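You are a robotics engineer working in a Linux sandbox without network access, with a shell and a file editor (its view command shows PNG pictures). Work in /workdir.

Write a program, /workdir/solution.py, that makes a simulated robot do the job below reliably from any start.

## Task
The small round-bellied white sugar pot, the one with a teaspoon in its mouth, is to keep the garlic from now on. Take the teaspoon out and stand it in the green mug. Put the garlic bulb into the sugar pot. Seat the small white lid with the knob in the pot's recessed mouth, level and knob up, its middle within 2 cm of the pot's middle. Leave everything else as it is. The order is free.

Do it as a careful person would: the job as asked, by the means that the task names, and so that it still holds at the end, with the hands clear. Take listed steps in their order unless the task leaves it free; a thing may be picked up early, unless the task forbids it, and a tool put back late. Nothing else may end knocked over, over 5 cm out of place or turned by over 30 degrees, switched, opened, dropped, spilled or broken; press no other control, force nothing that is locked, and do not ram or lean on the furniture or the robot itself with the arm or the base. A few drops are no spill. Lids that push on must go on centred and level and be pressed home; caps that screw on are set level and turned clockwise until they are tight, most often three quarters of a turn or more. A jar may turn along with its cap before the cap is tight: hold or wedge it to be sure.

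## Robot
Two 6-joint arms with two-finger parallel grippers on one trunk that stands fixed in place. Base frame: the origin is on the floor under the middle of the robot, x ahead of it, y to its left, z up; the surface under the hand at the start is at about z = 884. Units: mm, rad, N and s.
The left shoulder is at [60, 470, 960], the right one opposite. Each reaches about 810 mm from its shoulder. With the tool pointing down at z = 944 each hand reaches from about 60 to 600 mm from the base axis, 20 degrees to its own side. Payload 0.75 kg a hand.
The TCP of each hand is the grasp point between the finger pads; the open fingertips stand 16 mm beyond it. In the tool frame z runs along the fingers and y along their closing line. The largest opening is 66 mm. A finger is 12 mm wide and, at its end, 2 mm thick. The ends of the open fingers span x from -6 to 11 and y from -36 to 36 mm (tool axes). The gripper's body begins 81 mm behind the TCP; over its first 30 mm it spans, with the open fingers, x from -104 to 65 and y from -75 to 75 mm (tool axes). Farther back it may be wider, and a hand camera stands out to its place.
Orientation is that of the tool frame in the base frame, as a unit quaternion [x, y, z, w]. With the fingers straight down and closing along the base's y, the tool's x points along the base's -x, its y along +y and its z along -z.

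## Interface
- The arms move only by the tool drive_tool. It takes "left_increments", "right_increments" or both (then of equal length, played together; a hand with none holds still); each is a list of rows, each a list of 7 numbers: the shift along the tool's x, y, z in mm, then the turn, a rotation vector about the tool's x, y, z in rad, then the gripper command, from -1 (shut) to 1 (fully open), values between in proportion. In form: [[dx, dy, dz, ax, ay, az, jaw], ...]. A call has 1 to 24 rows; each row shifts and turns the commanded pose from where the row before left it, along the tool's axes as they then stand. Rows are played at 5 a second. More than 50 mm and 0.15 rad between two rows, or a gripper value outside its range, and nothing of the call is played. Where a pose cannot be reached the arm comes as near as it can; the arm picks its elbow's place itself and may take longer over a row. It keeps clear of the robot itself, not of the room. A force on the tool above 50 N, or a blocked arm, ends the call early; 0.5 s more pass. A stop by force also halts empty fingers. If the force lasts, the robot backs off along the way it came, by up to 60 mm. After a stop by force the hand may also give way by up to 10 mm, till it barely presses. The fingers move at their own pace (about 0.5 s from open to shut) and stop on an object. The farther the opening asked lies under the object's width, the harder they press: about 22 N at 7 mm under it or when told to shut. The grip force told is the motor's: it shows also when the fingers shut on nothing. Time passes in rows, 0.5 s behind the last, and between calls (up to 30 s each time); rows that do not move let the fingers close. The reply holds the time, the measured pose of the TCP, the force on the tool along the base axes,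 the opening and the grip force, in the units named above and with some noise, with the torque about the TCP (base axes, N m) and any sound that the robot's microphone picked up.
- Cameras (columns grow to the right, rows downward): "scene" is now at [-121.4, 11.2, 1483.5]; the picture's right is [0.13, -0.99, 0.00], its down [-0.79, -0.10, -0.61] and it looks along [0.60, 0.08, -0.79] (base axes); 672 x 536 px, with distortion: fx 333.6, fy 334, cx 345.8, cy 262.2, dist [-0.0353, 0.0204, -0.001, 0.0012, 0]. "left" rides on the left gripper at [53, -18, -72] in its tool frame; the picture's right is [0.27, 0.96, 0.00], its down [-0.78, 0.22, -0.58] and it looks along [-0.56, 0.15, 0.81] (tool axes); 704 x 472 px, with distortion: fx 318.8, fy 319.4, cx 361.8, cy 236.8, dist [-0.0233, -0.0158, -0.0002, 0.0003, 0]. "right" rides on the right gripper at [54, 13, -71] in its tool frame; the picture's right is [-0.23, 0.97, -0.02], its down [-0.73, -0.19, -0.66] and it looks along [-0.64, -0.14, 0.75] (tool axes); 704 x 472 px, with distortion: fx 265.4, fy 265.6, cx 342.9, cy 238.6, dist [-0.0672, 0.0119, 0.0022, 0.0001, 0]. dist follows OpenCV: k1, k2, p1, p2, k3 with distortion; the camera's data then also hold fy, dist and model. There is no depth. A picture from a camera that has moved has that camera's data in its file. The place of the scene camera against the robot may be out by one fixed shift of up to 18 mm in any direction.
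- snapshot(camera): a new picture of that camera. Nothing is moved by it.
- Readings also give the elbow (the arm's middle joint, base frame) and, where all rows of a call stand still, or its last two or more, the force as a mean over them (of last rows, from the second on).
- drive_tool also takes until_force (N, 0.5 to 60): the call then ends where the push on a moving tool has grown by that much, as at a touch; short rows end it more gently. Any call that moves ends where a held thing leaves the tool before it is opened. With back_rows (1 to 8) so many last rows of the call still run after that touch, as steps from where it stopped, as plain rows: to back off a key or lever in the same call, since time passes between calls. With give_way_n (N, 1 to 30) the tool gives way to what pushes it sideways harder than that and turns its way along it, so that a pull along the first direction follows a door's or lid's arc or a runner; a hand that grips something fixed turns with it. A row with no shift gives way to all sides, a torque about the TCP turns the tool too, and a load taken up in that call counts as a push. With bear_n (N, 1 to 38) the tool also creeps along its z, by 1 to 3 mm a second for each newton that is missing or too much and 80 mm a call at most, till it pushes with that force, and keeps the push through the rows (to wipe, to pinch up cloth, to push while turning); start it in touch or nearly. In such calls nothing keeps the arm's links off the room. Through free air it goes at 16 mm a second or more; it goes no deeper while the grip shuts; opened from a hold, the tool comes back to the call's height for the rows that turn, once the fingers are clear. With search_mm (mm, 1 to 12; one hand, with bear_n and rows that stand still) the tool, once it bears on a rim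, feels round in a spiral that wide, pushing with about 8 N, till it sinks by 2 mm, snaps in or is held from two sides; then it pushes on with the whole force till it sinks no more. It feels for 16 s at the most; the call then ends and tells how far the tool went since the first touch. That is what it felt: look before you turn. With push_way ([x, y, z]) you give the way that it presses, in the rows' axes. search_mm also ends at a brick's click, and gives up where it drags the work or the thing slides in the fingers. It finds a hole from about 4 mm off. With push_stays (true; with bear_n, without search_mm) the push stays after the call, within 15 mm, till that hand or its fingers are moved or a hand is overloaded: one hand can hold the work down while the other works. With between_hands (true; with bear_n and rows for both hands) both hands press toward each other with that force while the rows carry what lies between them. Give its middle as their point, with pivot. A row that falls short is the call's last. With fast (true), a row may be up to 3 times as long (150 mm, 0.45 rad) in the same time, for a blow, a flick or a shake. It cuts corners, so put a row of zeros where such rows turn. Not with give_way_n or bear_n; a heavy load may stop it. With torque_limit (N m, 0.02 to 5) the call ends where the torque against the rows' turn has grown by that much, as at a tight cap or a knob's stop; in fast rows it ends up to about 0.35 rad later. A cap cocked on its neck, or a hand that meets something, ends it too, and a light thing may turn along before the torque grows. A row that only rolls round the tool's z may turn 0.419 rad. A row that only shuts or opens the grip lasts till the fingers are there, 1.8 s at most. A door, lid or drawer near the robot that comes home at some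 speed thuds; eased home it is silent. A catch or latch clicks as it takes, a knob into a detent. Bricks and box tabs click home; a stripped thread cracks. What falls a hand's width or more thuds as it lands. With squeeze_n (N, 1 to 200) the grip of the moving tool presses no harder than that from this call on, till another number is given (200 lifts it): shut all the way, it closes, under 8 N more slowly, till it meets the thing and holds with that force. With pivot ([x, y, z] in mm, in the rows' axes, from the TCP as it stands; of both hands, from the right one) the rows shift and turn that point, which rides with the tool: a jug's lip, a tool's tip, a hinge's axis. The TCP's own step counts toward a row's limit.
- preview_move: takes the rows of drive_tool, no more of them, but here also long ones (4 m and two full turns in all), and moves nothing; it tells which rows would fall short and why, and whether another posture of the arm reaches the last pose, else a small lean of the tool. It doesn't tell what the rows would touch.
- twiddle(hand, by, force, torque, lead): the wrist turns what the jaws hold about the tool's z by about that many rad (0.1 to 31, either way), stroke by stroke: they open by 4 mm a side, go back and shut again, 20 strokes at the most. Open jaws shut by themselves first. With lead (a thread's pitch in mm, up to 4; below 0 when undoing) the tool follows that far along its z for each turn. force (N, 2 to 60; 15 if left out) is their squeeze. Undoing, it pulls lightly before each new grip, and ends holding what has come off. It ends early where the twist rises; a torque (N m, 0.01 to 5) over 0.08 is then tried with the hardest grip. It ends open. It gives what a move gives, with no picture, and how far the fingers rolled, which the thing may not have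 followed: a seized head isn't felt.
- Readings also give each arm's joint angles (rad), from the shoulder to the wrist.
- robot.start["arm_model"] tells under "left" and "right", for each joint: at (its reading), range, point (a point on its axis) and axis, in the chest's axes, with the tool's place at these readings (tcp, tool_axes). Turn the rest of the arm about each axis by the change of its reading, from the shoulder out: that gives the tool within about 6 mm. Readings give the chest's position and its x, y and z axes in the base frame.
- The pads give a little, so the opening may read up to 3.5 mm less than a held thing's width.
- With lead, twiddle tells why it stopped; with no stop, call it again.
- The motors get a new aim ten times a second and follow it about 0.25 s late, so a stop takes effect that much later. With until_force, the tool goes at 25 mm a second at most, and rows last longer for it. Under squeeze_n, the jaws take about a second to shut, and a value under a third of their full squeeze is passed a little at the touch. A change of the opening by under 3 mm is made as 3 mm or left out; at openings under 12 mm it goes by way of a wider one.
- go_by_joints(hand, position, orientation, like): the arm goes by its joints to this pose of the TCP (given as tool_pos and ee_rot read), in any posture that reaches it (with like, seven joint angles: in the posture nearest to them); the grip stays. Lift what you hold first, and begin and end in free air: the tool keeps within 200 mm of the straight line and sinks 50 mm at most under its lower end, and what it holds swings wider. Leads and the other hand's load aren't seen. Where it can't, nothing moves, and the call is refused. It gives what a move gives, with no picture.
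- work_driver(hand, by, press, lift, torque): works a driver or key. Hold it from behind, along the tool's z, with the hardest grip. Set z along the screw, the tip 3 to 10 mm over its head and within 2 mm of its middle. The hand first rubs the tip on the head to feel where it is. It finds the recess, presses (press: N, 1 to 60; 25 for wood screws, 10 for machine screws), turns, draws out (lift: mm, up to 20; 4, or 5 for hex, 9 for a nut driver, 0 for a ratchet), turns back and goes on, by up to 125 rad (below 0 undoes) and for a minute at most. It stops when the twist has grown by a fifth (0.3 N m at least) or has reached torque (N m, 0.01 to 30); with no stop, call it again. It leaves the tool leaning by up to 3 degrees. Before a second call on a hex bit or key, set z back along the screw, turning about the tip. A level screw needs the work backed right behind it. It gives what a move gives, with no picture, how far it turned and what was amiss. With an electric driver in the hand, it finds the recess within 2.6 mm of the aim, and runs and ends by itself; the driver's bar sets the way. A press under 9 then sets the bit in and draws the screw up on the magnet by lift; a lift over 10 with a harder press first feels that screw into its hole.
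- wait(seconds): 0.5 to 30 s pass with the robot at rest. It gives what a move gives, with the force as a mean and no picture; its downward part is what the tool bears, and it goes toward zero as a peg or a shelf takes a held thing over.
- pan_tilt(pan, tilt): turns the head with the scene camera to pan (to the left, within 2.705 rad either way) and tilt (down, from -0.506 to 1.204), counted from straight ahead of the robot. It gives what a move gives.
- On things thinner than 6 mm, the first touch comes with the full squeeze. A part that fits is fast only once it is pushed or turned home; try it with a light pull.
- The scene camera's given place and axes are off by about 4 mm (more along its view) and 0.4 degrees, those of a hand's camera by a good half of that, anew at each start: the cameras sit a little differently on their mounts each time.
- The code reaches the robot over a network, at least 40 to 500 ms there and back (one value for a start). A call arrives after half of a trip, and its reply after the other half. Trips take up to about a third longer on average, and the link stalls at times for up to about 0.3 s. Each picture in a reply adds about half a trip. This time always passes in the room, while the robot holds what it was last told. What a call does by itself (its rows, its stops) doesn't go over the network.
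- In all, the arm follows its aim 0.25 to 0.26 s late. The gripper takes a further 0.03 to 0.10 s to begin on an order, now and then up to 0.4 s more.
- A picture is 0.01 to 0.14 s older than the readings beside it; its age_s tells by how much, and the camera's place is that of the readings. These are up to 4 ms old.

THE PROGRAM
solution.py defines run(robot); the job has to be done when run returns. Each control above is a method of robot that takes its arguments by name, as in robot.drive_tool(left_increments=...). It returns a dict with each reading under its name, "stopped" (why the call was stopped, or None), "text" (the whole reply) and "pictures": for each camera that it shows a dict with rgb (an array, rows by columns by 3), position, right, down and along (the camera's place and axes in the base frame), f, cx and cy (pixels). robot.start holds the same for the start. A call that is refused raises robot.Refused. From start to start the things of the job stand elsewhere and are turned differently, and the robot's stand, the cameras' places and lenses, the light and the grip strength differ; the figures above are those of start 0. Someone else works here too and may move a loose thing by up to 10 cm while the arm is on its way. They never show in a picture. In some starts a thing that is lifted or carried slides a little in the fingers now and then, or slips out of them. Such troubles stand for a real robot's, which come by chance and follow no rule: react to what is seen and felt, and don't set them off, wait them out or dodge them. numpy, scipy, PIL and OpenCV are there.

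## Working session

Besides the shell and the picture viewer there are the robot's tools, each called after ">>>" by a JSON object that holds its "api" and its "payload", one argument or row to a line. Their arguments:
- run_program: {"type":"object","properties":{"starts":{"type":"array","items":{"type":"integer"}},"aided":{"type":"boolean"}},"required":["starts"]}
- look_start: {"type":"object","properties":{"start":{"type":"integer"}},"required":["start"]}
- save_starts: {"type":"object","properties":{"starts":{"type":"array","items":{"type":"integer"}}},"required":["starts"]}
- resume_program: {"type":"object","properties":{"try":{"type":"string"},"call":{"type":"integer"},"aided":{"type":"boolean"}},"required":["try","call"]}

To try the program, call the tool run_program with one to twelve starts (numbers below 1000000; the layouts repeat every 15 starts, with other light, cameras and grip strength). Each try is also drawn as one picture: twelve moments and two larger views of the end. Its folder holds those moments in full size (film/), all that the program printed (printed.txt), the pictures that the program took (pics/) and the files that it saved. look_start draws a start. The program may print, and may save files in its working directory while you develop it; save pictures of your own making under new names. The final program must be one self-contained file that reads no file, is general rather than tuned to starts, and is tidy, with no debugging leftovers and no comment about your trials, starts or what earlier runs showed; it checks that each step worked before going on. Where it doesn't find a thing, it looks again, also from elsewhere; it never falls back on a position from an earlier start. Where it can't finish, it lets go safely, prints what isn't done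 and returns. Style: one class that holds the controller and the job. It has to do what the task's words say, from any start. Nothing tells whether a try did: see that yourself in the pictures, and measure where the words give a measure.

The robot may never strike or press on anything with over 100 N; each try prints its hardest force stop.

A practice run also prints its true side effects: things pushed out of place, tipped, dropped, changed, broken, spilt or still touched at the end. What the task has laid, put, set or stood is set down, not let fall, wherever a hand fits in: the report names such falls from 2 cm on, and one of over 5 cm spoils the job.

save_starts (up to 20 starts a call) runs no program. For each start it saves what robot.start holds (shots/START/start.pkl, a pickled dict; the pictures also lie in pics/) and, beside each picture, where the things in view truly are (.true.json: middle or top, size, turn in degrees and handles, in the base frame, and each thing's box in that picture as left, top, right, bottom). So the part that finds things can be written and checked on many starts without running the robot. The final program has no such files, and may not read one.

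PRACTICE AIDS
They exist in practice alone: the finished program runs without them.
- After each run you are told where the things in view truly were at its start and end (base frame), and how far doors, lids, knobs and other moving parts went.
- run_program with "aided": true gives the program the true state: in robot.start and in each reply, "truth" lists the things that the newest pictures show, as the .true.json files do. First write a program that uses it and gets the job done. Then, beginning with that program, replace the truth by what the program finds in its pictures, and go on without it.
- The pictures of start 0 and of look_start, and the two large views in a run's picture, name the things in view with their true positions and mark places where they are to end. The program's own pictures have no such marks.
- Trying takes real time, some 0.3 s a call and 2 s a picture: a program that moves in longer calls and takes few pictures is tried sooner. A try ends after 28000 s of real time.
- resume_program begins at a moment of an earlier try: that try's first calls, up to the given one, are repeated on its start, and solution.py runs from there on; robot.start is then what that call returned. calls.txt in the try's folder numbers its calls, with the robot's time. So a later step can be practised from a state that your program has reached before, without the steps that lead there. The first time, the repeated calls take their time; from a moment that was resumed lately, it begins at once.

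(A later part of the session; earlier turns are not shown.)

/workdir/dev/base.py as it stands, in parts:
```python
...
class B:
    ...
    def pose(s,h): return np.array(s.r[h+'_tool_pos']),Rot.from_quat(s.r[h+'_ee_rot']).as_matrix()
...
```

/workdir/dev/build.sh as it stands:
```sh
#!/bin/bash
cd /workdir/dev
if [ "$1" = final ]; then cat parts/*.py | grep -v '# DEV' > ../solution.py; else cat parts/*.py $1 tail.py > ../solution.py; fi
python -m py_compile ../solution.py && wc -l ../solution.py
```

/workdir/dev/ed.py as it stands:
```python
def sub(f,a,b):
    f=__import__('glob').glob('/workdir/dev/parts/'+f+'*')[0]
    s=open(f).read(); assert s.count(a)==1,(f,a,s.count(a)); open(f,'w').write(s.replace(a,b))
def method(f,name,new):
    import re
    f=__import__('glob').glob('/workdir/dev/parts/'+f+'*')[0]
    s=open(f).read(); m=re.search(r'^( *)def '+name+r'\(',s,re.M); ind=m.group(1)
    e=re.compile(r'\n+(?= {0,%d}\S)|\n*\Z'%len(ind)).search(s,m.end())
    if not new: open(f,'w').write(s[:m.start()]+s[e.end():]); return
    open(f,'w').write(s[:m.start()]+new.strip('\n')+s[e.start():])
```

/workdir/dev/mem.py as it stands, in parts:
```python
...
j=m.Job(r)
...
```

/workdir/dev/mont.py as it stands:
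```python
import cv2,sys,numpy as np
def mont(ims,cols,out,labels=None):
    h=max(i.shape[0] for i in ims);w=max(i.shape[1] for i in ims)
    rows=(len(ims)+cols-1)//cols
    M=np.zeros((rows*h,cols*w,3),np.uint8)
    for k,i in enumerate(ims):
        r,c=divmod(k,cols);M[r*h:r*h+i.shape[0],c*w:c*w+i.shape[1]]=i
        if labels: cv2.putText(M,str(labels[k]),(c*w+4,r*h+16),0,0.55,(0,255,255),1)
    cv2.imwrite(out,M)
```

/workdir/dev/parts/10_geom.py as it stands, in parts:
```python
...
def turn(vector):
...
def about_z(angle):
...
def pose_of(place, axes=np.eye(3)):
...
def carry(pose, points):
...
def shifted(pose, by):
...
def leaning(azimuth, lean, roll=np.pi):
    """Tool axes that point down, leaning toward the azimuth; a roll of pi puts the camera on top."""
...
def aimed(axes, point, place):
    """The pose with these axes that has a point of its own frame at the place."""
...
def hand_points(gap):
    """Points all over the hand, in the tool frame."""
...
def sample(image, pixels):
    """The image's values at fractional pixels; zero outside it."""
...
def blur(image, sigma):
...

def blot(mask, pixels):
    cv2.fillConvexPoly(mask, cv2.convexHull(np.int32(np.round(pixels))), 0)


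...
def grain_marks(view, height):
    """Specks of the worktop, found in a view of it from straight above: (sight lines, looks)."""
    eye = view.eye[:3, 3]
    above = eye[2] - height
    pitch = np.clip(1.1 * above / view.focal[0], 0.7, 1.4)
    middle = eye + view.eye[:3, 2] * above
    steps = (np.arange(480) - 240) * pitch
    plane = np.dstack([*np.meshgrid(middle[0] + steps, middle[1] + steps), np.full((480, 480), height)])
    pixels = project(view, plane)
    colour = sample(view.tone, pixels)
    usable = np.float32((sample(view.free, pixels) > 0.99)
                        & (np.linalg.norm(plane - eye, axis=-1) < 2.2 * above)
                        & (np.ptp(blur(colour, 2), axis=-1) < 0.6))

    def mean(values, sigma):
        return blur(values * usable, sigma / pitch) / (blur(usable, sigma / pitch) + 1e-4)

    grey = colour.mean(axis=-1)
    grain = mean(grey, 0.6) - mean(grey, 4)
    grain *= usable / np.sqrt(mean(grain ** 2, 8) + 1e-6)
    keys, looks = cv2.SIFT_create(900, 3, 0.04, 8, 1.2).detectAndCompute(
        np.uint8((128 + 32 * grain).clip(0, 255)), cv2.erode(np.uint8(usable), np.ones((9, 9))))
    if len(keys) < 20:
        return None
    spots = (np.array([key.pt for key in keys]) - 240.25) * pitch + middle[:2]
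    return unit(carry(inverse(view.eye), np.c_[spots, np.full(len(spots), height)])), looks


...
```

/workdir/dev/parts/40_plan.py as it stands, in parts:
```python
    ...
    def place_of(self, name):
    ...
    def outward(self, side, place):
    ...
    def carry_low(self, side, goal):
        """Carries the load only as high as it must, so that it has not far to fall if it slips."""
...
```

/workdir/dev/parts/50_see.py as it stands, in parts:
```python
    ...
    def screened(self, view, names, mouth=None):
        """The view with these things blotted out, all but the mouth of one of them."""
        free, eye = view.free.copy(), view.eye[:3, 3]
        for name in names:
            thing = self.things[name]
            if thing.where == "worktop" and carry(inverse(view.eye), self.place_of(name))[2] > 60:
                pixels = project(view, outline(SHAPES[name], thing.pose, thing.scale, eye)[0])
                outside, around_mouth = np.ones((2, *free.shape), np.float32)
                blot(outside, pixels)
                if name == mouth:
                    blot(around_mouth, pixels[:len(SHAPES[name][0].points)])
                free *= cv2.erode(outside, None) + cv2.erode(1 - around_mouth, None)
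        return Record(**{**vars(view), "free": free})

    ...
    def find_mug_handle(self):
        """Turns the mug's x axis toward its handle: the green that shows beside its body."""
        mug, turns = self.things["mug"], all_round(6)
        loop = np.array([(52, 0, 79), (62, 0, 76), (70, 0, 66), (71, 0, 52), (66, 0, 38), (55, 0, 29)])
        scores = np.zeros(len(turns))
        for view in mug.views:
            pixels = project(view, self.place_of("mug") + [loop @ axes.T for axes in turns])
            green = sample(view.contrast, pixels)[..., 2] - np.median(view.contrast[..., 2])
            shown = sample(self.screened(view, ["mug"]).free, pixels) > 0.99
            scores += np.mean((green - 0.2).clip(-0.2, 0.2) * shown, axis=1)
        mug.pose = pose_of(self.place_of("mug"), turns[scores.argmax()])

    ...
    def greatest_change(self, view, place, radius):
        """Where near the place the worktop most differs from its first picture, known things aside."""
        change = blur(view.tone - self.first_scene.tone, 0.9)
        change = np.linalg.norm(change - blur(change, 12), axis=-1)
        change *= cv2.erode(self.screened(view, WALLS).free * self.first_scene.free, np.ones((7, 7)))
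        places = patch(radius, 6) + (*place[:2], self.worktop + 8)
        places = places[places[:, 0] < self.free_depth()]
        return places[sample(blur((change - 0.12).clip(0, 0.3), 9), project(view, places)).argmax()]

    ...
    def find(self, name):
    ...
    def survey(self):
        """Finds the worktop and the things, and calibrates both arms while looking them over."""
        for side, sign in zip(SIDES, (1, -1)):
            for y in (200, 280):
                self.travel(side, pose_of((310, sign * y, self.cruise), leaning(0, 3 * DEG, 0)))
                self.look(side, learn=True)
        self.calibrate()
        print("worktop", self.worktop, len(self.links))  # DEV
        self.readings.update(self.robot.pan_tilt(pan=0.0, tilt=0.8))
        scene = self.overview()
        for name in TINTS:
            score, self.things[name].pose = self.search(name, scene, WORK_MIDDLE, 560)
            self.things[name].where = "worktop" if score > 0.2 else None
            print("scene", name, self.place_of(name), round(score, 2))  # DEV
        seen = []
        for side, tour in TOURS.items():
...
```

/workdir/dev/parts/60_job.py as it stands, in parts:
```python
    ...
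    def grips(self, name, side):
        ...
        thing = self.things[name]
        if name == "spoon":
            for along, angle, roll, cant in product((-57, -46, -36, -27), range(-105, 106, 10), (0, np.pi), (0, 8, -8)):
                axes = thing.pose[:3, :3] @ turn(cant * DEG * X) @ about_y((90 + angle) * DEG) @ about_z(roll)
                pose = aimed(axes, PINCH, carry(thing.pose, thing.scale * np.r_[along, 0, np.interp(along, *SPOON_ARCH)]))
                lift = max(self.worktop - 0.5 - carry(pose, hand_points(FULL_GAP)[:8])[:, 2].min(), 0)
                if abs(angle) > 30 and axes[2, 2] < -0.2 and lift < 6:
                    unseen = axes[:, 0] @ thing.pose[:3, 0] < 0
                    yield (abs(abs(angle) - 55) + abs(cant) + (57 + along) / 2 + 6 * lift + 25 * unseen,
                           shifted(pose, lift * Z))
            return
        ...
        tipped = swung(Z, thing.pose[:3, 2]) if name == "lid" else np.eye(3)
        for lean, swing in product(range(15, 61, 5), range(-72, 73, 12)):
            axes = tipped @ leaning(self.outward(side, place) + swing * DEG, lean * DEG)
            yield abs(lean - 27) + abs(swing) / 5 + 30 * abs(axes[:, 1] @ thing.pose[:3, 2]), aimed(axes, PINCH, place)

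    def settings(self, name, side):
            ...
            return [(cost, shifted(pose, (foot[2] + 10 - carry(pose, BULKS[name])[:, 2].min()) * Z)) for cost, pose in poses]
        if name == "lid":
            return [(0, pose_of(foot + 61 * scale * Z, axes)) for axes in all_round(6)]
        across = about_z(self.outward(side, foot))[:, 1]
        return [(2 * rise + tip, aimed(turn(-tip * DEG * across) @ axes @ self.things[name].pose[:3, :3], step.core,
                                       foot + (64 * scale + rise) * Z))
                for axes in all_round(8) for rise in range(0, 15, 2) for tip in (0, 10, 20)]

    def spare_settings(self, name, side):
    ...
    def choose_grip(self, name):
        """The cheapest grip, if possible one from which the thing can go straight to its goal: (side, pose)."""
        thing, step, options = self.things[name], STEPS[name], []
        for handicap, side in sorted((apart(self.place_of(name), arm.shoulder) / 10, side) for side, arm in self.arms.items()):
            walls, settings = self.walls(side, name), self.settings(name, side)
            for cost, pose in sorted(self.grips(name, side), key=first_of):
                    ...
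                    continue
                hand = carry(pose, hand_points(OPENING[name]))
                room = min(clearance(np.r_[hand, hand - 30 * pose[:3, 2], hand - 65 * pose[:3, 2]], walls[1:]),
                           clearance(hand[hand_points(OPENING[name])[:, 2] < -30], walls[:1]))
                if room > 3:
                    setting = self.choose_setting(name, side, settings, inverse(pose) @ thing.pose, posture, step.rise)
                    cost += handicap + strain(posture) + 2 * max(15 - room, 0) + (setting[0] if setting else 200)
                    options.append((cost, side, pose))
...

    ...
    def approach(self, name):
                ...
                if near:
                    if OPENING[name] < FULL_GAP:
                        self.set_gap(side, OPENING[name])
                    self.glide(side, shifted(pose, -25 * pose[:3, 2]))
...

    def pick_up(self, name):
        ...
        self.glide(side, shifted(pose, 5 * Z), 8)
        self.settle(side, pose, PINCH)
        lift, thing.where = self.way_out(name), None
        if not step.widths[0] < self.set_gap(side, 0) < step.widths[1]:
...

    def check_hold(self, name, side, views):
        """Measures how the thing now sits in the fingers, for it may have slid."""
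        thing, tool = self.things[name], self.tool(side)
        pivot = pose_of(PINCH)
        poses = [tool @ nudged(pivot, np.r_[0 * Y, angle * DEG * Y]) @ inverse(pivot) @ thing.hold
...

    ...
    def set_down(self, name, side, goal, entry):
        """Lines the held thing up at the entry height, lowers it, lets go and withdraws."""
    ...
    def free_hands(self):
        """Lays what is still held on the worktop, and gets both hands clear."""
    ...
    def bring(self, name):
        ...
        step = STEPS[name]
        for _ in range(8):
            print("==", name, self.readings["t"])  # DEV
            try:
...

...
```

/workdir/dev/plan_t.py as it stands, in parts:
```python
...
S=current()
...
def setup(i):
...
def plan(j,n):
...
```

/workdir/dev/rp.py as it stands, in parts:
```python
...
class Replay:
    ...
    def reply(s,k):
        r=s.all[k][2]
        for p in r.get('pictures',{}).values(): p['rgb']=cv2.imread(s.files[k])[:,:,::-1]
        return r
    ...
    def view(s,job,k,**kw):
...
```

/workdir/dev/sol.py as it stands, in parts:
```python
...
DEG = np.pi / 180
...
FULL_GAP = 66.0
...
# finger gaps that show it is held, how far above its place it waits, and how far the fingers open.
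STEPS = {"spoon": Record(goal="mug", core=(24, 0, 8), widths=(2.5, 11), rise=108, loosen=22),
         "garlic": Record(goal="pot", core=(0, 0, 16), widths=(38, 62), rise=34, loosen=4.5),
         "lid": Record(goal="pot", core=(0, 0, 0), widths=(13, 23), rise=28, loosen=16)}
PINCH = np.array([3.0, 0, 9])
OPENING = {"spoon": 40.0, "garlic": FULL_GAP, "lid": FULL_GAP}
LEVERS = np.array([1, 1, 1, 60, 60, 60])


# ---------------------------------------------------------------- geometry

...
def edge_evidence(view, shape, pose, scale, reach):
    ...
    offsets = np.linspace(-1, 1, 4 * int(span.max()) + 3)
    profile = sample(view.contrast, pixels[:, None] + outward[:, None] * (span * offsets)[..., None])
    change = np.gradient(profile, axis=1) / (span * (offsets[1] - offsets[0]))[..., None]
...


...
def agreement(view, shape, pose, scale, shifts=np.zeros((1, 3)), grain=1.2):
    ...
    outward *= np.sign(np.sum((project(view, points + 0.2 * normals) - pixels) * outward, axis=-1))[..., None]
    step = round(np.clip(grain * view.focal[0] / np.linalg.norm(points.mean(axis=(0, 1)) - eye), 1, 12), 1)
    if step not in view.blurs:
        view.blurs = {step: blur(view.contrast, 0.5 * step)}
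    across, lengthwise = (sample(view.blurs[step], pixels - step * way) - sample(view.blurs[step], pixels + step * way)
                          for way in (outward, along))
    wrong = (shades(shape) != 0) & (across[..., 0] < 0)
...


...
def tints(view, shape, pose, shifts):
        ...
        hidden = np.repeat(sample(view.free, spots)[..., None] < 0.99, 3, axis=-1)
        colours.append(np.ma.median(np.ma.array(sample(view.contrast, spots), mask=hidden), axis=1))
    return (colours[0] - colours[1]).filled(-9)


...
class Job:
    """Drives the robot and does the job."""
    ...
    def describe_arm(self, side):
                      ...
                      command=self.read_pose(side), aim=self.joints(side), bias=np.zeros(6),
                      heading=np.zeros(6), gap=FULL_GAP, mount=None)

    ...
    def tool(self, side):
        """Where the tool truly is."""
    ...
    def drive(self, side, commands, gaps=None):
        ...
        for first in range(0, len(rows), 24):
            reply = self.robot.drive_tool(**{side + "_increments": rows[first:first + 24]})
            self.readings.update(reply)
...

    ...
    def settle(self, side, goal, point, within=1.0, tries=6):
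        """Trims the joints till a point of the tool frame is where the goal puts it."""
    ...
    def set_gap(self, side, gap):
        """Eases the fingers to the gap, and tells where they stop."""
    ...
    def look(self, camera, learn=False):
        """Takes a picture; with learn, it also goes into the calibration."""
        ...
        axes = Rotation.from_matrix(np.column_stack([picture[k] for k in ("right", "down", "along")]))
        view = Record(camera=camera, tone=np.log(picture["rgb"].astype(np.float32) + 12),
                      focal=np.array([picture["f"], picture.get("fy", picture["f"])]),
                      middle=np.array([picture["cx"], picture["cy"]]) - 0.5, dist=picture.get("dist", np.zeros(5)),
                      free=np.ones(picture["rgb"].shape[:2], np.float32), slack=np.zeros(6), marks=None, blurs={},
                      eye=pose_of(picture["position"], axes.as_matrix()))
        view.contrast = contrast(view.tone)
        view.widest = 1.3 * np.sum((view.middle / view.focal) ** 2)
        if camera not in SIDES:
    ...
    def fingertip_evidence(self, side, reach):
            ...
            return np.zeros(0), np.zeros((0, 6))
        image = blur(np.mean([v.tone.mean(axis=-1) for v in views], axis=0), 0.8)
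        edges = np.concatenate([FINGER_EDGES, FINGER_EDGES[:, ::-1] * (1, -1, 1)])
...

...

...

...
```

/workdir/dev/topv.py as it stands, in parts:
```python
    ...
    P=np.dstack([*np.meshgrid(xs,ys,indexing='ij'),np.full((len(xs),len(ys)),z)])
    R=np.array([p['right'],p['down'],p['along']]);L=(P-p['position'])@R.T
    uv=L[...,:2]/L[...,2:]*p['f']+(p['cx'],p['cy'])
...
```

```bash
cd /workdir/dev; python - <<'E'
from ed import *
sub('10','colour = sample(view.tone, pixels)','colour = sample(tone(view.photo), pixels)')
sub('10','''def blot(mask, pixels):''','''def tone(photo):
    """The logarithm of the colours of a photo, which is kept as (bytes, shape)."""
    return np.log(np.frombuffer(photo[0], np.uint8).reshape(photo[1]).astype(np.float32) + 12)


@lru_cache(10)
def contrast(photo, soften=None):
    """Brightness and two stressed colour differences."""
    if soften:
        return blur(contrast(photo), soften)
    channels = tone(photo) @ np.float32([[0.33, 1.5, -0.6], [0.34, 0, 1.2], [0.33, -1.5, -0.6]])
    return np.dstack([blur(channels[..., 0], 0.7), blur(channels[..., 1:], 1.3)])


def blot(mask, pixels):''')
method('20','contrast','')
sub('20','profile = sample(view.contrast,','profile = sample(contrast(view.photo),')
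sub('20','''    step = round(np.clip(grain * view.focal[0] / np.linalg.norm(points.mean(axis=(0, 1)) - eye), 1, 12), 1)
    if step not in view.blurs:
        view.blurs = {step: blur(view.contrast, 0.5 * step)}
    across, lengthwise = (sample(view.blurs[step], pixels - step * way) - sample(view.blurs[step], pixels + step * way)
''','''    step = np.clip(grain * view.focal[0] / np.linalg.norm(points.mean(axis=(0, 1)) - eye), 1, 12)
    step = np.exp(round(np.log(step), 1))
    image = contrast(view.photo, 0.5 * step)
    across, lengthwise = (sample(image, pixels - step * way) - sample(image, pixels + step * way)
''')
sub('20','sample(view.contrast, spots)','sample(contrast(view.photo), spots)')
sub('30','tone=np.log(picture["rgb"].astype(np.float32) + 12),','photo=(np.uint8(picture["rgb"]).tobytes(), picture["rgb"].shape),')
sub('30',' marks=None, blurs={},',' marks=None,')
sub('30','        view.contrast = contrast(view.tone)\n','')
sub('30','v.tone.mean(axis=-1)','tone(v.photo).mean(axis=-1)')
sub('50','''            green = sample(view.contrast, pixels)[..., 2] - np.median(view.contrast[..., 2])
''','''            green = contrast(view.photo)[..., 2]
            green = sample(green, pixels) - np.median(green)
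''')
sub('50','view.tone - self.first_scene.tone','tone(view.photo) - tone(self.first_scene.photo)')
# per-thing pinch point and squeeze
sub('00','''STEPS = {"spoon": Record(goal="mug", core=(24, 0, 8), widths=(2.5, 11), rise=108, loosen=22),
         "garlic": Record(goal="pot", core=(0, 0, 16), widths=(38, 62), rise=34, loosen=4.5),
         "lid": Record(goal="pot", core=(0, 0, 0), widths=(13, 23), rise=28, loosen=16)}
PINCH = np.array([3.0, 0, 9])
OPENING = {"spoon": 40.0, "garlic": FULL_GAP, "lid": FULL_GAP}
''','''STEPS = {
    "spoon": Record(goal="mug", core=(24, 0, 8), rise=108,
                    pinch=(3, 0, 9), opening=40.0, squeeze=200, widths=(2.5, 11), loosen=22),
    "garlic": Record(goal="pot", core=(0, 0, 16), rise=34,
                     pinch=(3, 0, 9), opening=FULL_GAP, squeeze=200, widths=(38, 62), loosen=4.5),
    "lid": Record(goal="pot", core=(0, 0, 0), rise=28,
                  pinch=(3, 0, 5), opening=FULL_GAP, squeeze=200, widths=(13, 23), loosen=16),
}
''')
sub('60','''        thing = self.things[name]
        if name == "spoon":
            for along''','''        thing, pinch = self.things[name], STEPS[name].pinch
        if name == "spoon":
            for along''')
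sub('60','pose = aimed(axes, PINCH, carry','pose = aimed(axes, pinch, carry')
sub('60','''        for lean, swing in product(range(15, 61, 5), range(-72, 73, 12)):
            axes = tipped @ leaning(self.outward(side, place) + swing * DEG, lean * DEG)
            yield abs(lean - 27) + abs(swing) / 5 + 30 * abs(axes[:, 1] @ thing.pose[:3, 2]), aimed(axes, PINCH, place)
''','''        for lean, swing, roll in product(range(5, 66, 5), range(-72, 73, 12), (180, 160, -160, 0)):
            axes = tipped @ leaning(self.outward(side, place) + swing * DEG, lean * DEG, roll * DEG)
            cost = abs(lean - 27) + abs(swing) / 5 + 30 * abs(axes[:, 1] @ thing.pose[:3, 2]) + min(180 - abs(roll), 45)
            yield cost, aimed(axes, pinch, place)
''')
sub('60','''        if name == "lid":
            return [(0, pose_of(foot + 61 * scale * Z, axes)) for axes in all_round(6)]
        across = about_z(self.outward(side, foot))[:, 1]
''','''        across = about_z(self.outward(side, foot))[:, 1]
        if name == "lid":
            return [(8 * tip, pose_of(foot + (61 * scale + 0.3 * tip) * Z, turn(-tip * DEG * across) @ axes))
                    for axes in all_round(6) for tip in (0, 3, 6, 10)]
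''')
sub('60','hand = carry(pose, hand_points(OPENING[name]))','hand = carry(pose, hand_points(step.opening))')
sub('60','hand[hand_points(OPENING[name])[:, 2] < -30]','hand[hand_points(step.opening)[:, 2] < -30]')
sub('60','''                    if OPENING[name] < FULL_GAP:
                        self.set_gap(side, OPENING[name])''','''                    if STEPS[name].opening < FULL_GAP:
                        self.set_gap(side, STEPS[name].opening)''')
sub('60','''        self.settle(side, pose, PINCH)
''','''        self.settle(side, pose, step.pinch)
        self.arms[side].squeeze = step.squeeze
''')
sub('60','pivot = pose_of(PINCH)','pivot = pose_of(STEPS[name].pinch)')
sub('30','gap=FULL_GAP, mount=None)','gap=FULL_GAP, squeeze=200, mount=None)')
sub('30','self.robot.drive_tool(**{side + "_increments": rows[first:first + 24]})','self.robot.drive_tool(**{side + "_increments": rows[first:first + 24]}, squeeze_n=arm.squeeze)')
sub('50','''        print("worktop", self.worktop, len(self.links))  # DEV
        offsets = []''','''        print("worktop", self.worktop, len(self.links))  # DEV
        self.views, self.links, offsets = [], [], []''')
E
sed -i 's/def img(v):.*/def img(v): return np.frombuffer(v.photo[0],np.uint8).reshape(v.photo[1])[:,:,::-1].copy()/' rp.py
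python mem.py 014_start1 cur
cat > x2.py <<'E'


def true_of(j, name):
    key = {'lid': 'sugar bowl lid', 'garlic': 'garlic bulb', 'spoon': 'teaspoon'}[name]
    for l in j.robot.log[::-1]:
        for t in l[2].get('truth', []):
            if t['name'] == key and 'centre' in t: return t['centre'], t.get('tilt'), t.get('yaw')


def work(self):
    self.survey()
    name = 'lid'; thing, step = self.things[name], STEPS[name]
    home = self.place_of(name).copy()
    for k in range(15):
        depth, step.squeeze = [(5, 200), (5, 10), (9, 200)][k % 3]; step.pinch = (3, 0, depth)
        try:
            side = self.pick_up(name); up = self.tool(side)
            print('CYCLE', depth, step.squeeze, self.readings[side + '_gripper_force'])
            up = shifted(up, (home - self.place_of(name)) * (1, 1, 0))
            self.carry_low(side, shifted(up, (20, -130, 25)))
            self.carry_low(side, up)
            self.check_hold(name, side, [self.look(side)])
            goal = shifted(up, (self.worktop + 1 - (up @ thing.hold)[2, 3]) * Z)
            self.set_down(name, side, goal, 8)
            thing.where, thing.pose, thing.views = 'worktop', pose_of((*thing.pose[:2, 3], self.worktop)), []
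            print('truth OK', depth, step.squeeze)
        except RuntimeError as e:
            print('truth FAIL', depth, step.squeeze, str(e)[:110])
            self.free_hands(); at = self.place_of(name).copy(); self.find(name); print('truth', at, true_of(self, name))
Job.work = work
E
./build.sh x2.py
```

```text
base 81
end 83
257 MB
1391 ../solution.pysearch ('pot',) 172 183
search ('lid',) 183 203
survey () 81 257
```

>>> {"api": "run_program", "payload": {
  "starts": [0,4,5],
  "aided": true
}}

```text
start 0: the program ran to its end; ended at 913 s after 457 calls; force stops 0; side effects: none; picture: runs/015_start0/film.png
truly, at the start (base frame, mm): teaspoon middle [390.0, 27.0, 953.0], turned -73.0 degrees; garlic bulb middle [349.0, 197.0, 909.0], turned -63.0 degrees; sugar bowl middle [390.0, 26.0, 916.0], turned -73.0 degrees; sugar bowl lid middle [360.0, -178.0, 902.0], turned 7.0 degrees; mug middle [484.0, 171.0, 930.0], turned 84.0 degrees; dial middle [532.0, -191.0, 931.0], turned to 0.0 degrees (shut 0.0, open 355.0); kitchen timer middle [532.0, -191.0, 901.0], turned -123.0 degrees; right hot plate heat dial middle [638.0, 297.0, 926.0], turned to 210.0 degrees (shut 210.0, open 0.0)
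truly, at the end (base frame, mm): teaspoon middle [390.0, 27.0, 953.0], turned -73.0 degrees; mug top [482.0, 154.0, 891.0], turned 84.0 degrees; garlic bulb middle [349.0, 197.0, 909.0], turned -63.0 degrees; sugar bowl middle [390.0, 26.0, 916.0], turned -73.0 degrees; sugar bowl lid middle [362.0, -181.0, 902.0], turned -73.0 degrees; dial middle [532.0, -191.0, 931.0], turned to 0.0 degrees (shut 0.0, open 355.0); kitchen timer middle [532.0, -191.0, 901.0], turned -123.0 degrees; left hot plate heat dial middle [626.0, 521.0, 926.0], turned to 210.0 degrees (shut 210.0, open 0.0); left unit top drawer middle [527.0, -505.0, 745.0], slid to 0.0 (shut 0.0, open 371.0); kitchen scale middle [713.0, -329.0, 911.0], turned -87.0 degrees; hot plate plug middle [599.0, 777.0, 1060.0], turned 3.0 degrees; mug middle [484.0, 171.0, 930.0], turned 84.0 degrees; right hot plate heat dial middle [638.0, 297.0, 926.0], turned to 210.0 degrees (shut 210.0, open 0.0)
truly, parts that move: dial turns from 0 (shut) to 355 (open) degrees: 0 at the start, 0 to 0 on the way, 0 at the end; right hot plate heat dial turns from 210 (shut) to 0 (open) degrees: 210 at the start, 210 to 210 on the way, 210 at the end; left hot plate heat dial turns from 210 (shut) to 0 (open) degrees: 210 at the start, 210 to 210 on the way, 210 at the end; kitchen scale tare button slides from 0 (shut) to 1 (open) mm: -0 at the start, -0 to -0 on the way, -0 at the end; left unit top drawer slides from 0 (shut) to 371 (open) mm: 0 at the start, 0 to 0 on the way, 0 at the end; left unit second drawer slides from 0 (shut) to 371 (open) mm: 0 at the start, 0 to 0 on the way, 0 at the end
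cpu 28

start 4: the program ran to its end; ended at 830 s after 422 calls; force stops 0; side effects: none; picture: runs/015_start4/film.png
truly, at the start (base frame, mm): teaspoon middle [386.0, -27.0, 978.0], turned -92.0 degrees; mug top [497.0, 162.0, 915.0], turned -82.0 degrees; garlic bulb middle [333.0, 193.0, 933.0], turned 104.0 degrees; sugar bowl middle [386.0, -27.0, 940.0], turned -92.0 degrees; sugar bowl lid middle [338.0, -301.0, 926.0], turned -76.0 degrees; mug middle [499.0, 144.0, 955.0], turned -82.0 degrees; dial middle [579.0, -251.0, 955.0], turned to 0.0 degrees (shut 0.0, open 355.0); kitchen timer middle [579.0, -251.0, 925.0], turned -67.0 degrees; right hot plate heat dial middle [635.0, 226.0, 951.0], turned to 210.0 degrees (shut 210.0, open 0.0)
truly, at the end (base frame, mm): teaspoon middle [386.0, -27.0, 978.0], turned -92.0 degrees; garlic bulb middle [333.0, 193.0, 933.0], turned 104.0 degrees; sugar bowl middle [386.0, -27.0, 940.0], turned -92.0 degrees; sugar bowl lid middle [354.0, -211.0, 926.0], turned 29.0 degrees; dial middle [579.0, -251.0, 955.0], turned to 0.0 degrees (shut 0.0, open 355.0); kitchen timer middle [579.0, -251.0, 925.0], turned -67.0 degrees; kitchen scale tare button middle [523.0, -515.0, 932.0], slid to -0.0 (shut 0.0, open 2.0); kitchen scale middle [633.0, -432.0, 936.0], turned -81.0 degrees; left hot plate heat dial middle [643.0, 456.0, 951.0], turned to 210.0 degrees (shut 210.0, open 0.0); hot plate plug middle [639.0, 719.0, 1088.0], turned -2.0 degrees; dish cloth middle [677.0, -77.0, 911.0], its own corners [[547.0, 51.0, 913.0], [547.0, -198.0, 911.0], [799.0, -201.0, 911.0], [799.0, 49.0, 912.0]], 100% lying open; mug middle [499.0, 144.0, 955.0], turned -82.0 degrees
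truly, parts that move: dial turns from 0 (shut) to 355 (open) degrees: 0 at the start, 0 to 0 on the way, 0 at the end; right hot plate heat dial turns from 210 (shut) to 0 (open) degrees: 210 at the start, 210 to 210 on the way, 210 at the end; left hot plate heat dial turns from 210 (shut) to 0 (open) degrees: 210 at the start, 210 to 210 on the way, 210 at the end; kitchen scale tare button slides from 0 (shut) to 2 (open) mm: -0 at the start, -0 to -0 on the way, -0 at the end; left unit top drawer slides from 0 (shut) to 380 (open) mm: 0 at the start, 0 to 0 on the way, 0 at the end; left unit second drawer slides from 0 (shut) to 380 (open) mm: 26.6 at the start, 26.6 to 26.6 on the way, 26.6 at the end
cpu 28

start 5: the program ran to its end; ended at 1169 s after 542 calls; force stops 0; side effects: none; picture: runs/015_start5/film.png
truly, at the start (base frame, mm): teaspoon middle [477.0, 46.0, 978.0], turned -95.0 degrees; garlic bulb middle [419.0, 273.0, 933.0], turned -64.0 degrees; sugar bowl middle [477.0, 46.0, 940.0], turned -95.0 degrees; sugar bowl lid middle [530.0, -229.0, 926.0], turned -63.0 degrees; mug middle [519.0, 182.0, 955.0], turned -22.0 degrees; kitchen scale tare button middle [658.0, -408.0, 932.0], slid to -0.0 (shut 0.0, open 2.0)
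truly, at the end (base frame, mm): teaspoon middle [477.0, 46.0, 978.0], turned -95.0 degrees; garlic bulb middle [419.0, 273.0, 933.0], turned -64.0 degrees; sugar bowl middle [477.0, 46.0, 940.0], turned -95.0 degrees; sugar bowl lid middle [523.0, -88.0, 926.0], turned 161.0 degrees; dial middle [698.0, -176.0, 955.0], turned to 0.0 degrees (shut 0.0, open 355.0); kitchen timer middle [698.0, -176.0, 925.0], turned -71.0 degrees; mug middle [519.0, 182.0, 955.0], turned -22.0 degrees; kitchen scale tare button middle [658.0, -408.0, 932.0], slid to -0.0 (shut 0.0, open 2.0); dish cloth middle [783.0, 3.0, 911.0], its own corners [[645.0, 124.0, 913.0], [659.0, -125.0, 911.0], [912.0, -113.0, 911.0], [897.0, 135.0, 912.0]], 100% lying open; kitchen scale middle [778.0, -341.0, 936.0], turned -89.0 degrees
truly, parts that move: kitchen scale tare button slides from 0 (shut) to 2 (open) mm: -0 at the start, -0 to -0 on the way, -0 at the end; dial turns from 0 (shut) to 355 (open) degrees: 0 at the start, 0 to 0 on the way, 0 at the end; right hot plate heat dial turns from 210 (shut) to 0 (open) degrees: 210 at the start, 210 to 210 on the way, 210 at the end; left hot plate heat dial turns from 210 (shut) to 0 (open) degrees: 210 at the start, 210 to 210 on the way, 210 at the end; left unit top drawer slides from 0 (shut) to 380 (open) mm: 0 at the start, 0 to 0 on the way, 0 at the end; left unit second drawer slides from 0 (shut) to 380 (open) mm: 0 at the start, 0 to 0 on the way, 0 at the end
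cpu 55
```

```bash
cd /workdir; for s in 0 4 5; do echo "## $s"; sed 's/\[[0-9]* \(left\|right\|scene\)\] //g' runs/015_start$s/out.txt | grep -E '^truth|hold|Error' | sed 's/the right arm stopped: stopped//; s/the commanded.*//' | cut -c1-130; done
```

```text
## 0
  hold 0.7 [ 1.68 -1.13  1.77  1.19 -1.08  0.61] 18.0
truth OK 5 200
  hold 0.72 [ 2.49  1.27  5.22 -1.31  3.97 -0.63] 18.5
truth OK 5 10
truth FAIL 9 200  in row 6 (right hand): the held thing left the tool; 
truth [ 354.23 -181.88  902.93] ([360.0, -183.0, 902.0], 0, 18.0)
  hold 0.68 [-0.09  1.34  2.7   1.46 -0.29  0.73] 18.0
truth OK 5 200
truth FAIL 5 10  in row 4 (right hand): the held thing left the tool; 
truth [ 355.05 -181.97  929.16] ([358.0, -181.0, 902.0], 0, 17.0)
  hold 0.7 [-0.03  0.66  0.21 -0.62 -0.38 -0.3 ] 18.0
truth OK 9 200
  hold 0.72 [ 2.41  0.73  5.02 -0.87  5.46 -0.45] 18.0
truth OK 5 200
  hold 0.67 [-0.36  0.84  7.36  0.88 14.82  0.32] 18.5
truth OK 5 10
  hold 0.69 [-1.65 -0.02  8.52 -1.77  7.89 -0.61] 18.0
truth OK 9 200
truth FAIL 5 200  in row 16 (right hand): the held thing left the tool; 
truth [ 366.73 -200.78  928.57] ([386.0, -211.0, 902.0], 0, -68.0)
truth FAIL 5 10 the right arm cannot reach [ 369. -313.  962.]
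truth [ 365.85 -110.84  887.92] ([371.0, -111.0, 902.0], 0, -69.0)
truth FAIL 9 200  in row 5 (right hand): the held thing left the tool; 
truth [ 370.51 -120.41  913.23] ([372.0, -112.0, 902.0], 0, -70.0)
  hold 0.68 [-2.15  0.11  7.77 -0.2   6.46 -0.11] 18.0
truth OK 5 200
  hold 0.68 [-0.75  0.75 10.06  1.71  9.6   0.66] 18.5
truth OK 5 10
truth FAIL 9 200  in row 4 (right hand): the held thing left the tool; 
truth [ 356.53 -180.25  929.57] ([362.0, -181.0, 902.0], 0, -73.0)
## 4
  hold 0.68 [1.69 0.76 1.76 0.98 0.81 0.47] 18.2
truth OK 5 200
  hold 0.68 [-2.56 -0.72  4.75  0.69 -2.42  0.33] 19.0
truth OK 5 10
truth FAIL 9 200  in row 15 (right hand): the held thing left the tool; 
truth [ 356.38 -327.06  955.12] ([358.0, -334.0, 926.0], 0, -170.0)
  hold 0.7 [ 2.22 -0.04  3.38  0.6   1.22  0.29] 18.2
truth OK 5 200
  hold 0.7 [ 2.28 -1.03  3.06  0.48  3.61  0.22] 18.6
truth OK 5 10
  hold 0.69 [ 0.36  2.09  0.95  0.01  4.95 -0.01] 18.2
truth OK 9 200
  hold 0.69 [-0.53  0.08  5.24  1.34  1.67  0.59] 18.2
truth OK 5 200
  hold 0.67 [-1.07  1.48 10.16 -0.23  9.8  -0.09] 18.6
truth OK 5 10
  hold 0.68 [0.32 2.24 2.85 1.41 5.67 0.61] 18.2
truth OK 9 200
  hold 0.67 [ 0.4  -0.28  5.61 -0.83  5.1  -0.35] 18.2
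truth OK 5 200
  hold 0.71 [2.36 0.28 9.48 0.57 6.22 0.24] 18.6
truth OK 5 10
  hold 0.67 [-0.66  0.86 10.18 -2.04  0.32 -0.91] 18.2
truth OK 9 200
truth FAIL 5 200  in row 6 (right hand): the held thing left the tool; 
truth [ 373.97 -373.25  961.85] ([336.0, -373.0, 926.0], 0, 0.0)
truth FAIL 5 10  in row 3 (right hand): the held thing left the tool; 
truth [ 335.13 -376.84  930.91] ([334.0, -374.0, 926.0], 0, -1.0)
truth FAIL 9 200 the right arm cannot reach [ 333. -307.  968.]
truth [ 355.85 -212.48  910.56] ([354.0, -211.0, 926.0], 0, 29.0)
## 5
  hold 0.7 [-0.44 -0.53  0.81  0.19  3.14  0.17] 18.4
truth OK 5 200
truth FAIL 5 10 the right arm cannot reach [ 549. -357.  978.]
truth [526.01 -84.53 910.49] ([521.0, -87.0, 926.0], 0, -59.0)
truth FAIL 9 200  in row 15 (right hand): the held thing left the tool; 
truth [ 544.6  -228.45  928.83] ([535.0, -205.0, 926.0], 0, -52.0)
  hold 0.73 [ 1.34 -1.21  0.73 -1.32  0.61 -1.12] 18.4
truth OK 5 200
truth FAIL 5 10 the right arm cannot reach [ 548. -357.  983.]
truth [525.48 -86.3  910.56] ([521.0, -89.0, 926.0], 0, -57.0)
  hold 0.69 [-2.58  0.11  3.14  0.26 -3.27  0.21] 18.4
truth OK 9 200
truth FAIL 5 200 the right arm cannot reach [ 550. -357.  978.]
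truth [524.94 -86.37 909.91] ([520.0, -91.0, 926.0], 0, -54.0)
truth FAIL 5 10 the right arm cannot reach [ 531. -230.  951.]
truth [527.14 -85.27 913.83] ([523.0, -90.0, 926.0], 0, -19.0)
truth FAIL 9 200  in row 7 (right hand): the held thing left the tool; 
truth [ 534.31 -142.49  927.56] ([525.0, -119.0, 926.0], 0, -29.0)
truth FAIL 5 200 the right arm cannot reach [ 530. -226.  957.]
truth [525.79 -86.19 911.21] ([522.0, -89.0, 926.0], 0, 9.0)
truth FAIL 5 10 the right arm cannot reach [ 531. -231.  950.]
truth [524.11 -85.73 910.09] ([522.0, -89.0, 926.0], 0, 38.0)
truth FAIL 9 200 the right arm cannot reach [ 529. -230.  952.]
truth [525.7  -85.64 911.24] ([522.0, -88.0, 926.0], 0, 70.0)
truth FAIL 5 200 the right arm cannot reach [ 530. -229.  952.]
truth [525.17 -87.08 910.88] ([521.0, -90.0, 926.0], 0, 100.0)
truth FAIL 5 10 the right arm cannot reach [ 531. -230.  949.]
truth [526.41 -85.19 912.61] ([523.0, -89.0, 926.0], 0, 131.0)
truth FAIL 9 200 the right arm cannot reach [ 528. -229.  955.]
truth [528.34 -83.56 915.2 ] ([523.0, -88.0, 926.0], 0, 161.0)
```

```bash
cd /workdir/dev; python - <<'E'
from rp import *
out=[]
for run in ('014_start5','014_start1','014_start7','014_start8','013_start0','014_start9'):
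    r=Replay(run);import re
    t=open(r.dir+'/out.txt').read();t=t[t.index('== lid'):];k=int(re.findall(r'\[(\d+) left\]   measure pot',t)[0])
    im=cv2.imread(r.files[k]);b=[x for x in r.all[k][2]['truth'] if x['name'].endswith('lid')][0]
    p=r.all[k][2]['pictures']['left'];L=(np.array(b['centre'])-p['position'])@np.array([p['right'],p['down'],p['along']]).T
    u,v=np.int_(L[:2]/L[2]*p['f']+(p['cx'],p['cy']));print(run,b['centre'],b['tilt'],p['position'],L[2]/p['f'])
    out.append(cv2.resize(im[v-55:v+55,u-70:u+70][::-1,::-1],None,fx=4.2,fy=4.2,interpolation=cv2.INTER_CUBIC))
mont(out,3,'m0.png',range(6))
E
```

```text
014_start5 [479.0, 43.0, 1022.0] 4 [ 292.1  195.9 1092.5] 0.9413892627599243
014_start1 [431.0, -46.0, 1045.0] 1 [ 265.4  141.8 1165. ] 0.9533459833795014
014_start7 [459.0, 49.0, 996.0] 1 [ 289.4  208.9 1066.1] 1.0199934536298783
014_start8 [423.0, -21.0, 1006.0] 0 [ 254.5  150.8 1078.7] 1.1276293443374599
013_start0 [391.0, 25.0, 989.0] 0 [ 228.1  205.1 1064.9] 0.7879324968632372
014_start9 [474.0, -17.0, 1017.0] 1 [ 294.5  173.7 1135.4] 1.0509318468970643
```

View /workdir/dev/m0.png

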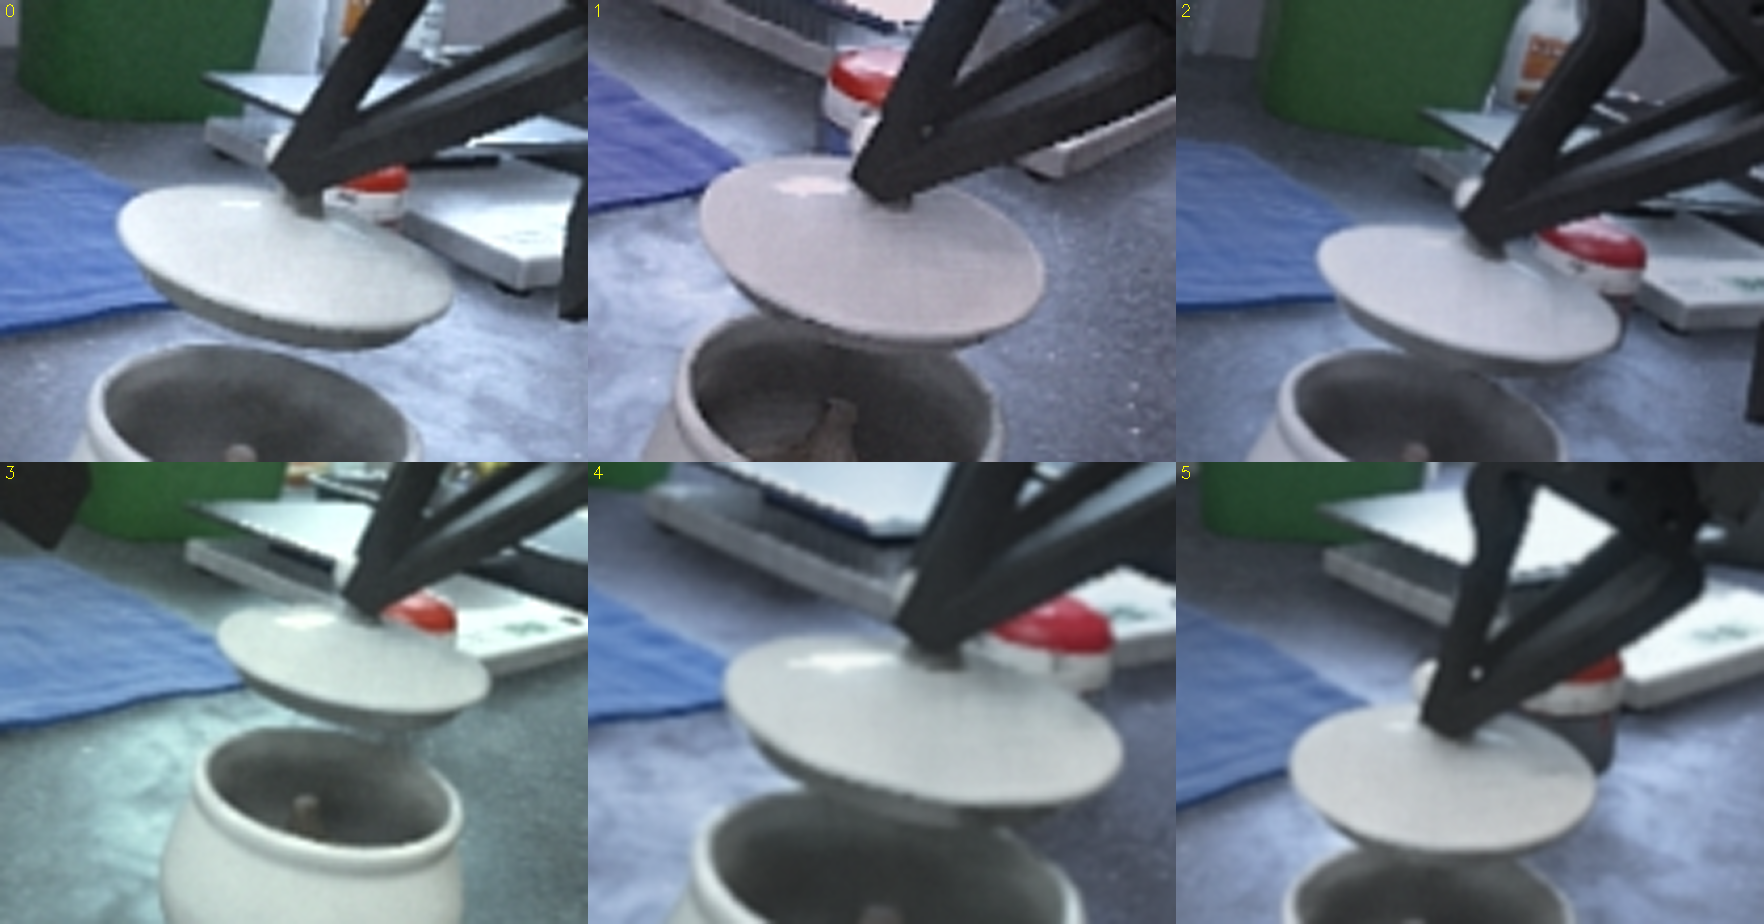

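```bash
cd /workdir/dev; python - <<'E'
from ed import *
sub('00','pinch=(3, 0, 9), opening=40.0, squeeze=200,','pinch=(4, 0, 1), opening=40.0,')
sub('00','pinch=(3, 0, 9), opening=FULL_GAP, squeeze=200,','pinch=(4, 0, 4), opening=FULL_GAP,')
sub('00','pinch=(3, 0, 5), opening=FULL_GAP, squeeze=200,','pinch=(4.5, 0, 4.5), opening=FULL_GAP,')
sub('60','        self.arms[side].squeeze = step.squeeze\n','')
sub('30','gap=FULL_GAP, squeeze=200, mount=None)','gap=FULL_GAP, mount=None)')
sub('30',', squeeze_n=arm.squeeze)',')')
sub('60','product((-57, -46, -36, -27), range(-105, 106, 10)','product((-60, -48, -36, -26, -16), range(-105, 106, 10)')
sub('60','and lift < 6:','and lift < 14:')
sub('60','(57 + along) / 2 + 6 * lift','(60 + along) / 2 + 4 * lift')
sub('60','''                hand = carry(pose, hand_points(step.opening))
''','''                hand = carry(pose, fingers)
''')
sub('60','hand[hand_points(step.opening)[:, 2] < -30]','hand[fingers[:, 2] < -30]')
sub('60','''        thing, step, options = self.things[name], STEPS[name], []
''','''        thing, step, options = self.things[name], STEPS[name], []
        fingers = np.r_[hand_points(step.opening), hand_points(step.widths[1] - 5)[:48]]
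''')
sub('60','2 * max(15 - room, 0)','2 * max(9 - room, 0)')
sub('60','for _ in range(8):\n            print("=="','for _ in range(12):\n            print("=="')
E
cat plan_t.py; python plan_t.py 2>&1 | tail -50
```

```text
from rp import *
from tab import truth
import time
S=current()
N={'pot':'sugar bowl','lid':'sugar bowl lid','garlic':'garlic bulb','mug':'mug'}
def centre(T,n):
    t=T[N[n]]
    if 'top' in t: return np.array(t['top'])
    c=np.array(t['centre'])
    if n=='mug': c=c-S.about_z(np.radians(t['yaw']))[:,0]*(t['size'][0]-t['size'][1])/2
    return c
class F0:
    def __init__(s,i): s.start=pickle.load(open(f'/workdir/shots/{i}/start.pkl','rb'))
    def snapshot(s,camera): return s.start
def setup(i):
    j=S.Job(F0(i));T=truth(i);z=j.worktop=T['sugar bowl']['foot_top_z'][0];D=S.DEG
    j.tool=lambda side:S.pose_of((300,470*(1 if side=='left' else -1),1200),S.leaning(0,0,0))
    for n in S.WALLS:
        c=centre(T,n);c[2]=z;j.things[n].pose=S.pose_of(c,S.about_z(T['mug'].get('yaw',0)*D));j.things[n].where='worktop'
    j.things['spoon'].pose=S.pose_of(j.things['pot'].pose[:3,3]+[0,0,62.5],S.about_z(T['teaspoon']['yaw']*D));j.things['spoon'].where='rim'
    return j
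def plan(j,n):
    D=S.DEG
    try:
        side,g=j.choose_grip(n);h=S.inverse(g)@j.things[n].pose;r=j.choose_setting(n,side,j.settings(n,side),h,j.posture(side,g),S.STEPS[n].rise)
        if not r: return f'{n} {side} INDIRECT'
        p=r[1];p2=p@S.inverse(h)
        return f"{n} {side[0]} {180-S.tilt_of(g)/D:.0f}>{180-S.tilt_of(p2)/D:.0f} z{p[2,3]-j.worktop:.0f} q6 {j.posture(side,g)[5]/D:.0f}>{j.posture(side,p2)[5]/D:.0f}"
    except RuntimeError as e: return str(e)
if __name__=='__main__':
  for i in range(15):
    j=setup(i);o=[];t=time.time()
    for n in S.STEPS: o.append(plan(j,n));j.things[n].where=None;j.things[n].pose=None
    print(i,' | '.join(o),round(time.time()-t,1))
Still running in the background as job /tmp/bash_jobs.1000/980a568d0d60 (pid 4313).
```

```bash
kill -- -$(cat /tmp/bash_jobs.1000/980a568d0d60/pid); cd /workdir/dev; timeout 100 python -u plan_t.py 2>&1 | head -8; cat > prof.py <<'E'
from plan_t import *
import cProfile,pstats,signal
j=setup(int(sys.argv[1]))
def h(*a): raise KeyboardInterrupt
signal.signal(signal.SIGALRM,h)
for n in S.STEPS:
    p=cProfile.Profile();signal.alarm(20);t=time.time()
    try: p.enable();print(plan(j,n),time.time()-t)
    except KeyboardInterrupt: print(n,'timeout')
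    p.disable();signal.alarm(0);j.things[n].where=j.things[n].pose=None
    if time.time()-t>5: pstats.Stats(p).sort_stats('cumtime').print_stats(7)
E
python prof.py 0 | grep -v '^$' | cut -c1-140
```

```text
0 spoon l 35>35 z70 q6 133>2 | garlic l 25>35 z62 q6 -155>-155 | lid r 25>25 z61 q6 -157>-164 92.4
spoon l 35>35 z70 q6 133>2 0.15492820739746094
garlic timeout
         1906111 function calls (1888965 primitive calls) in 20.000 seconds
   Ordered by: cumulative time
   List reduced from 96 to 7 due to restriction <7>
   ncalls  tottime  percall  cumtime  percall filename:lineno(function)
        1    0.000    0.000   20.000   20.000 /workdir/dev/plan_t.py:22(plan)
        1    0.007    0.007   20.000   20.000 /workdir/dev/sol.py:1142(choose_grip)
       28    0.208    0.007   19.800    0.707 /workdir/dev/sol.py:1126(choose_setting)
    15196   14.603    0.001   16.046    0.001 /workdir/dev/sol.py:161(clearance)
    27662    0.045    0.000    3.215    0.000 /workdir/dev/sol.py:1119(workable)
    44808    1.396    0.000    2.748    0.000 /workdir/dev/sol.py:532(posture)
34264/17118    0.030    0.000    1.536    0.000 {built-in method builtins.all}
lid r 25>25 z61 q6 -157>-164 0.0942544937133789bash: kill: (-4313) - No such process
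```

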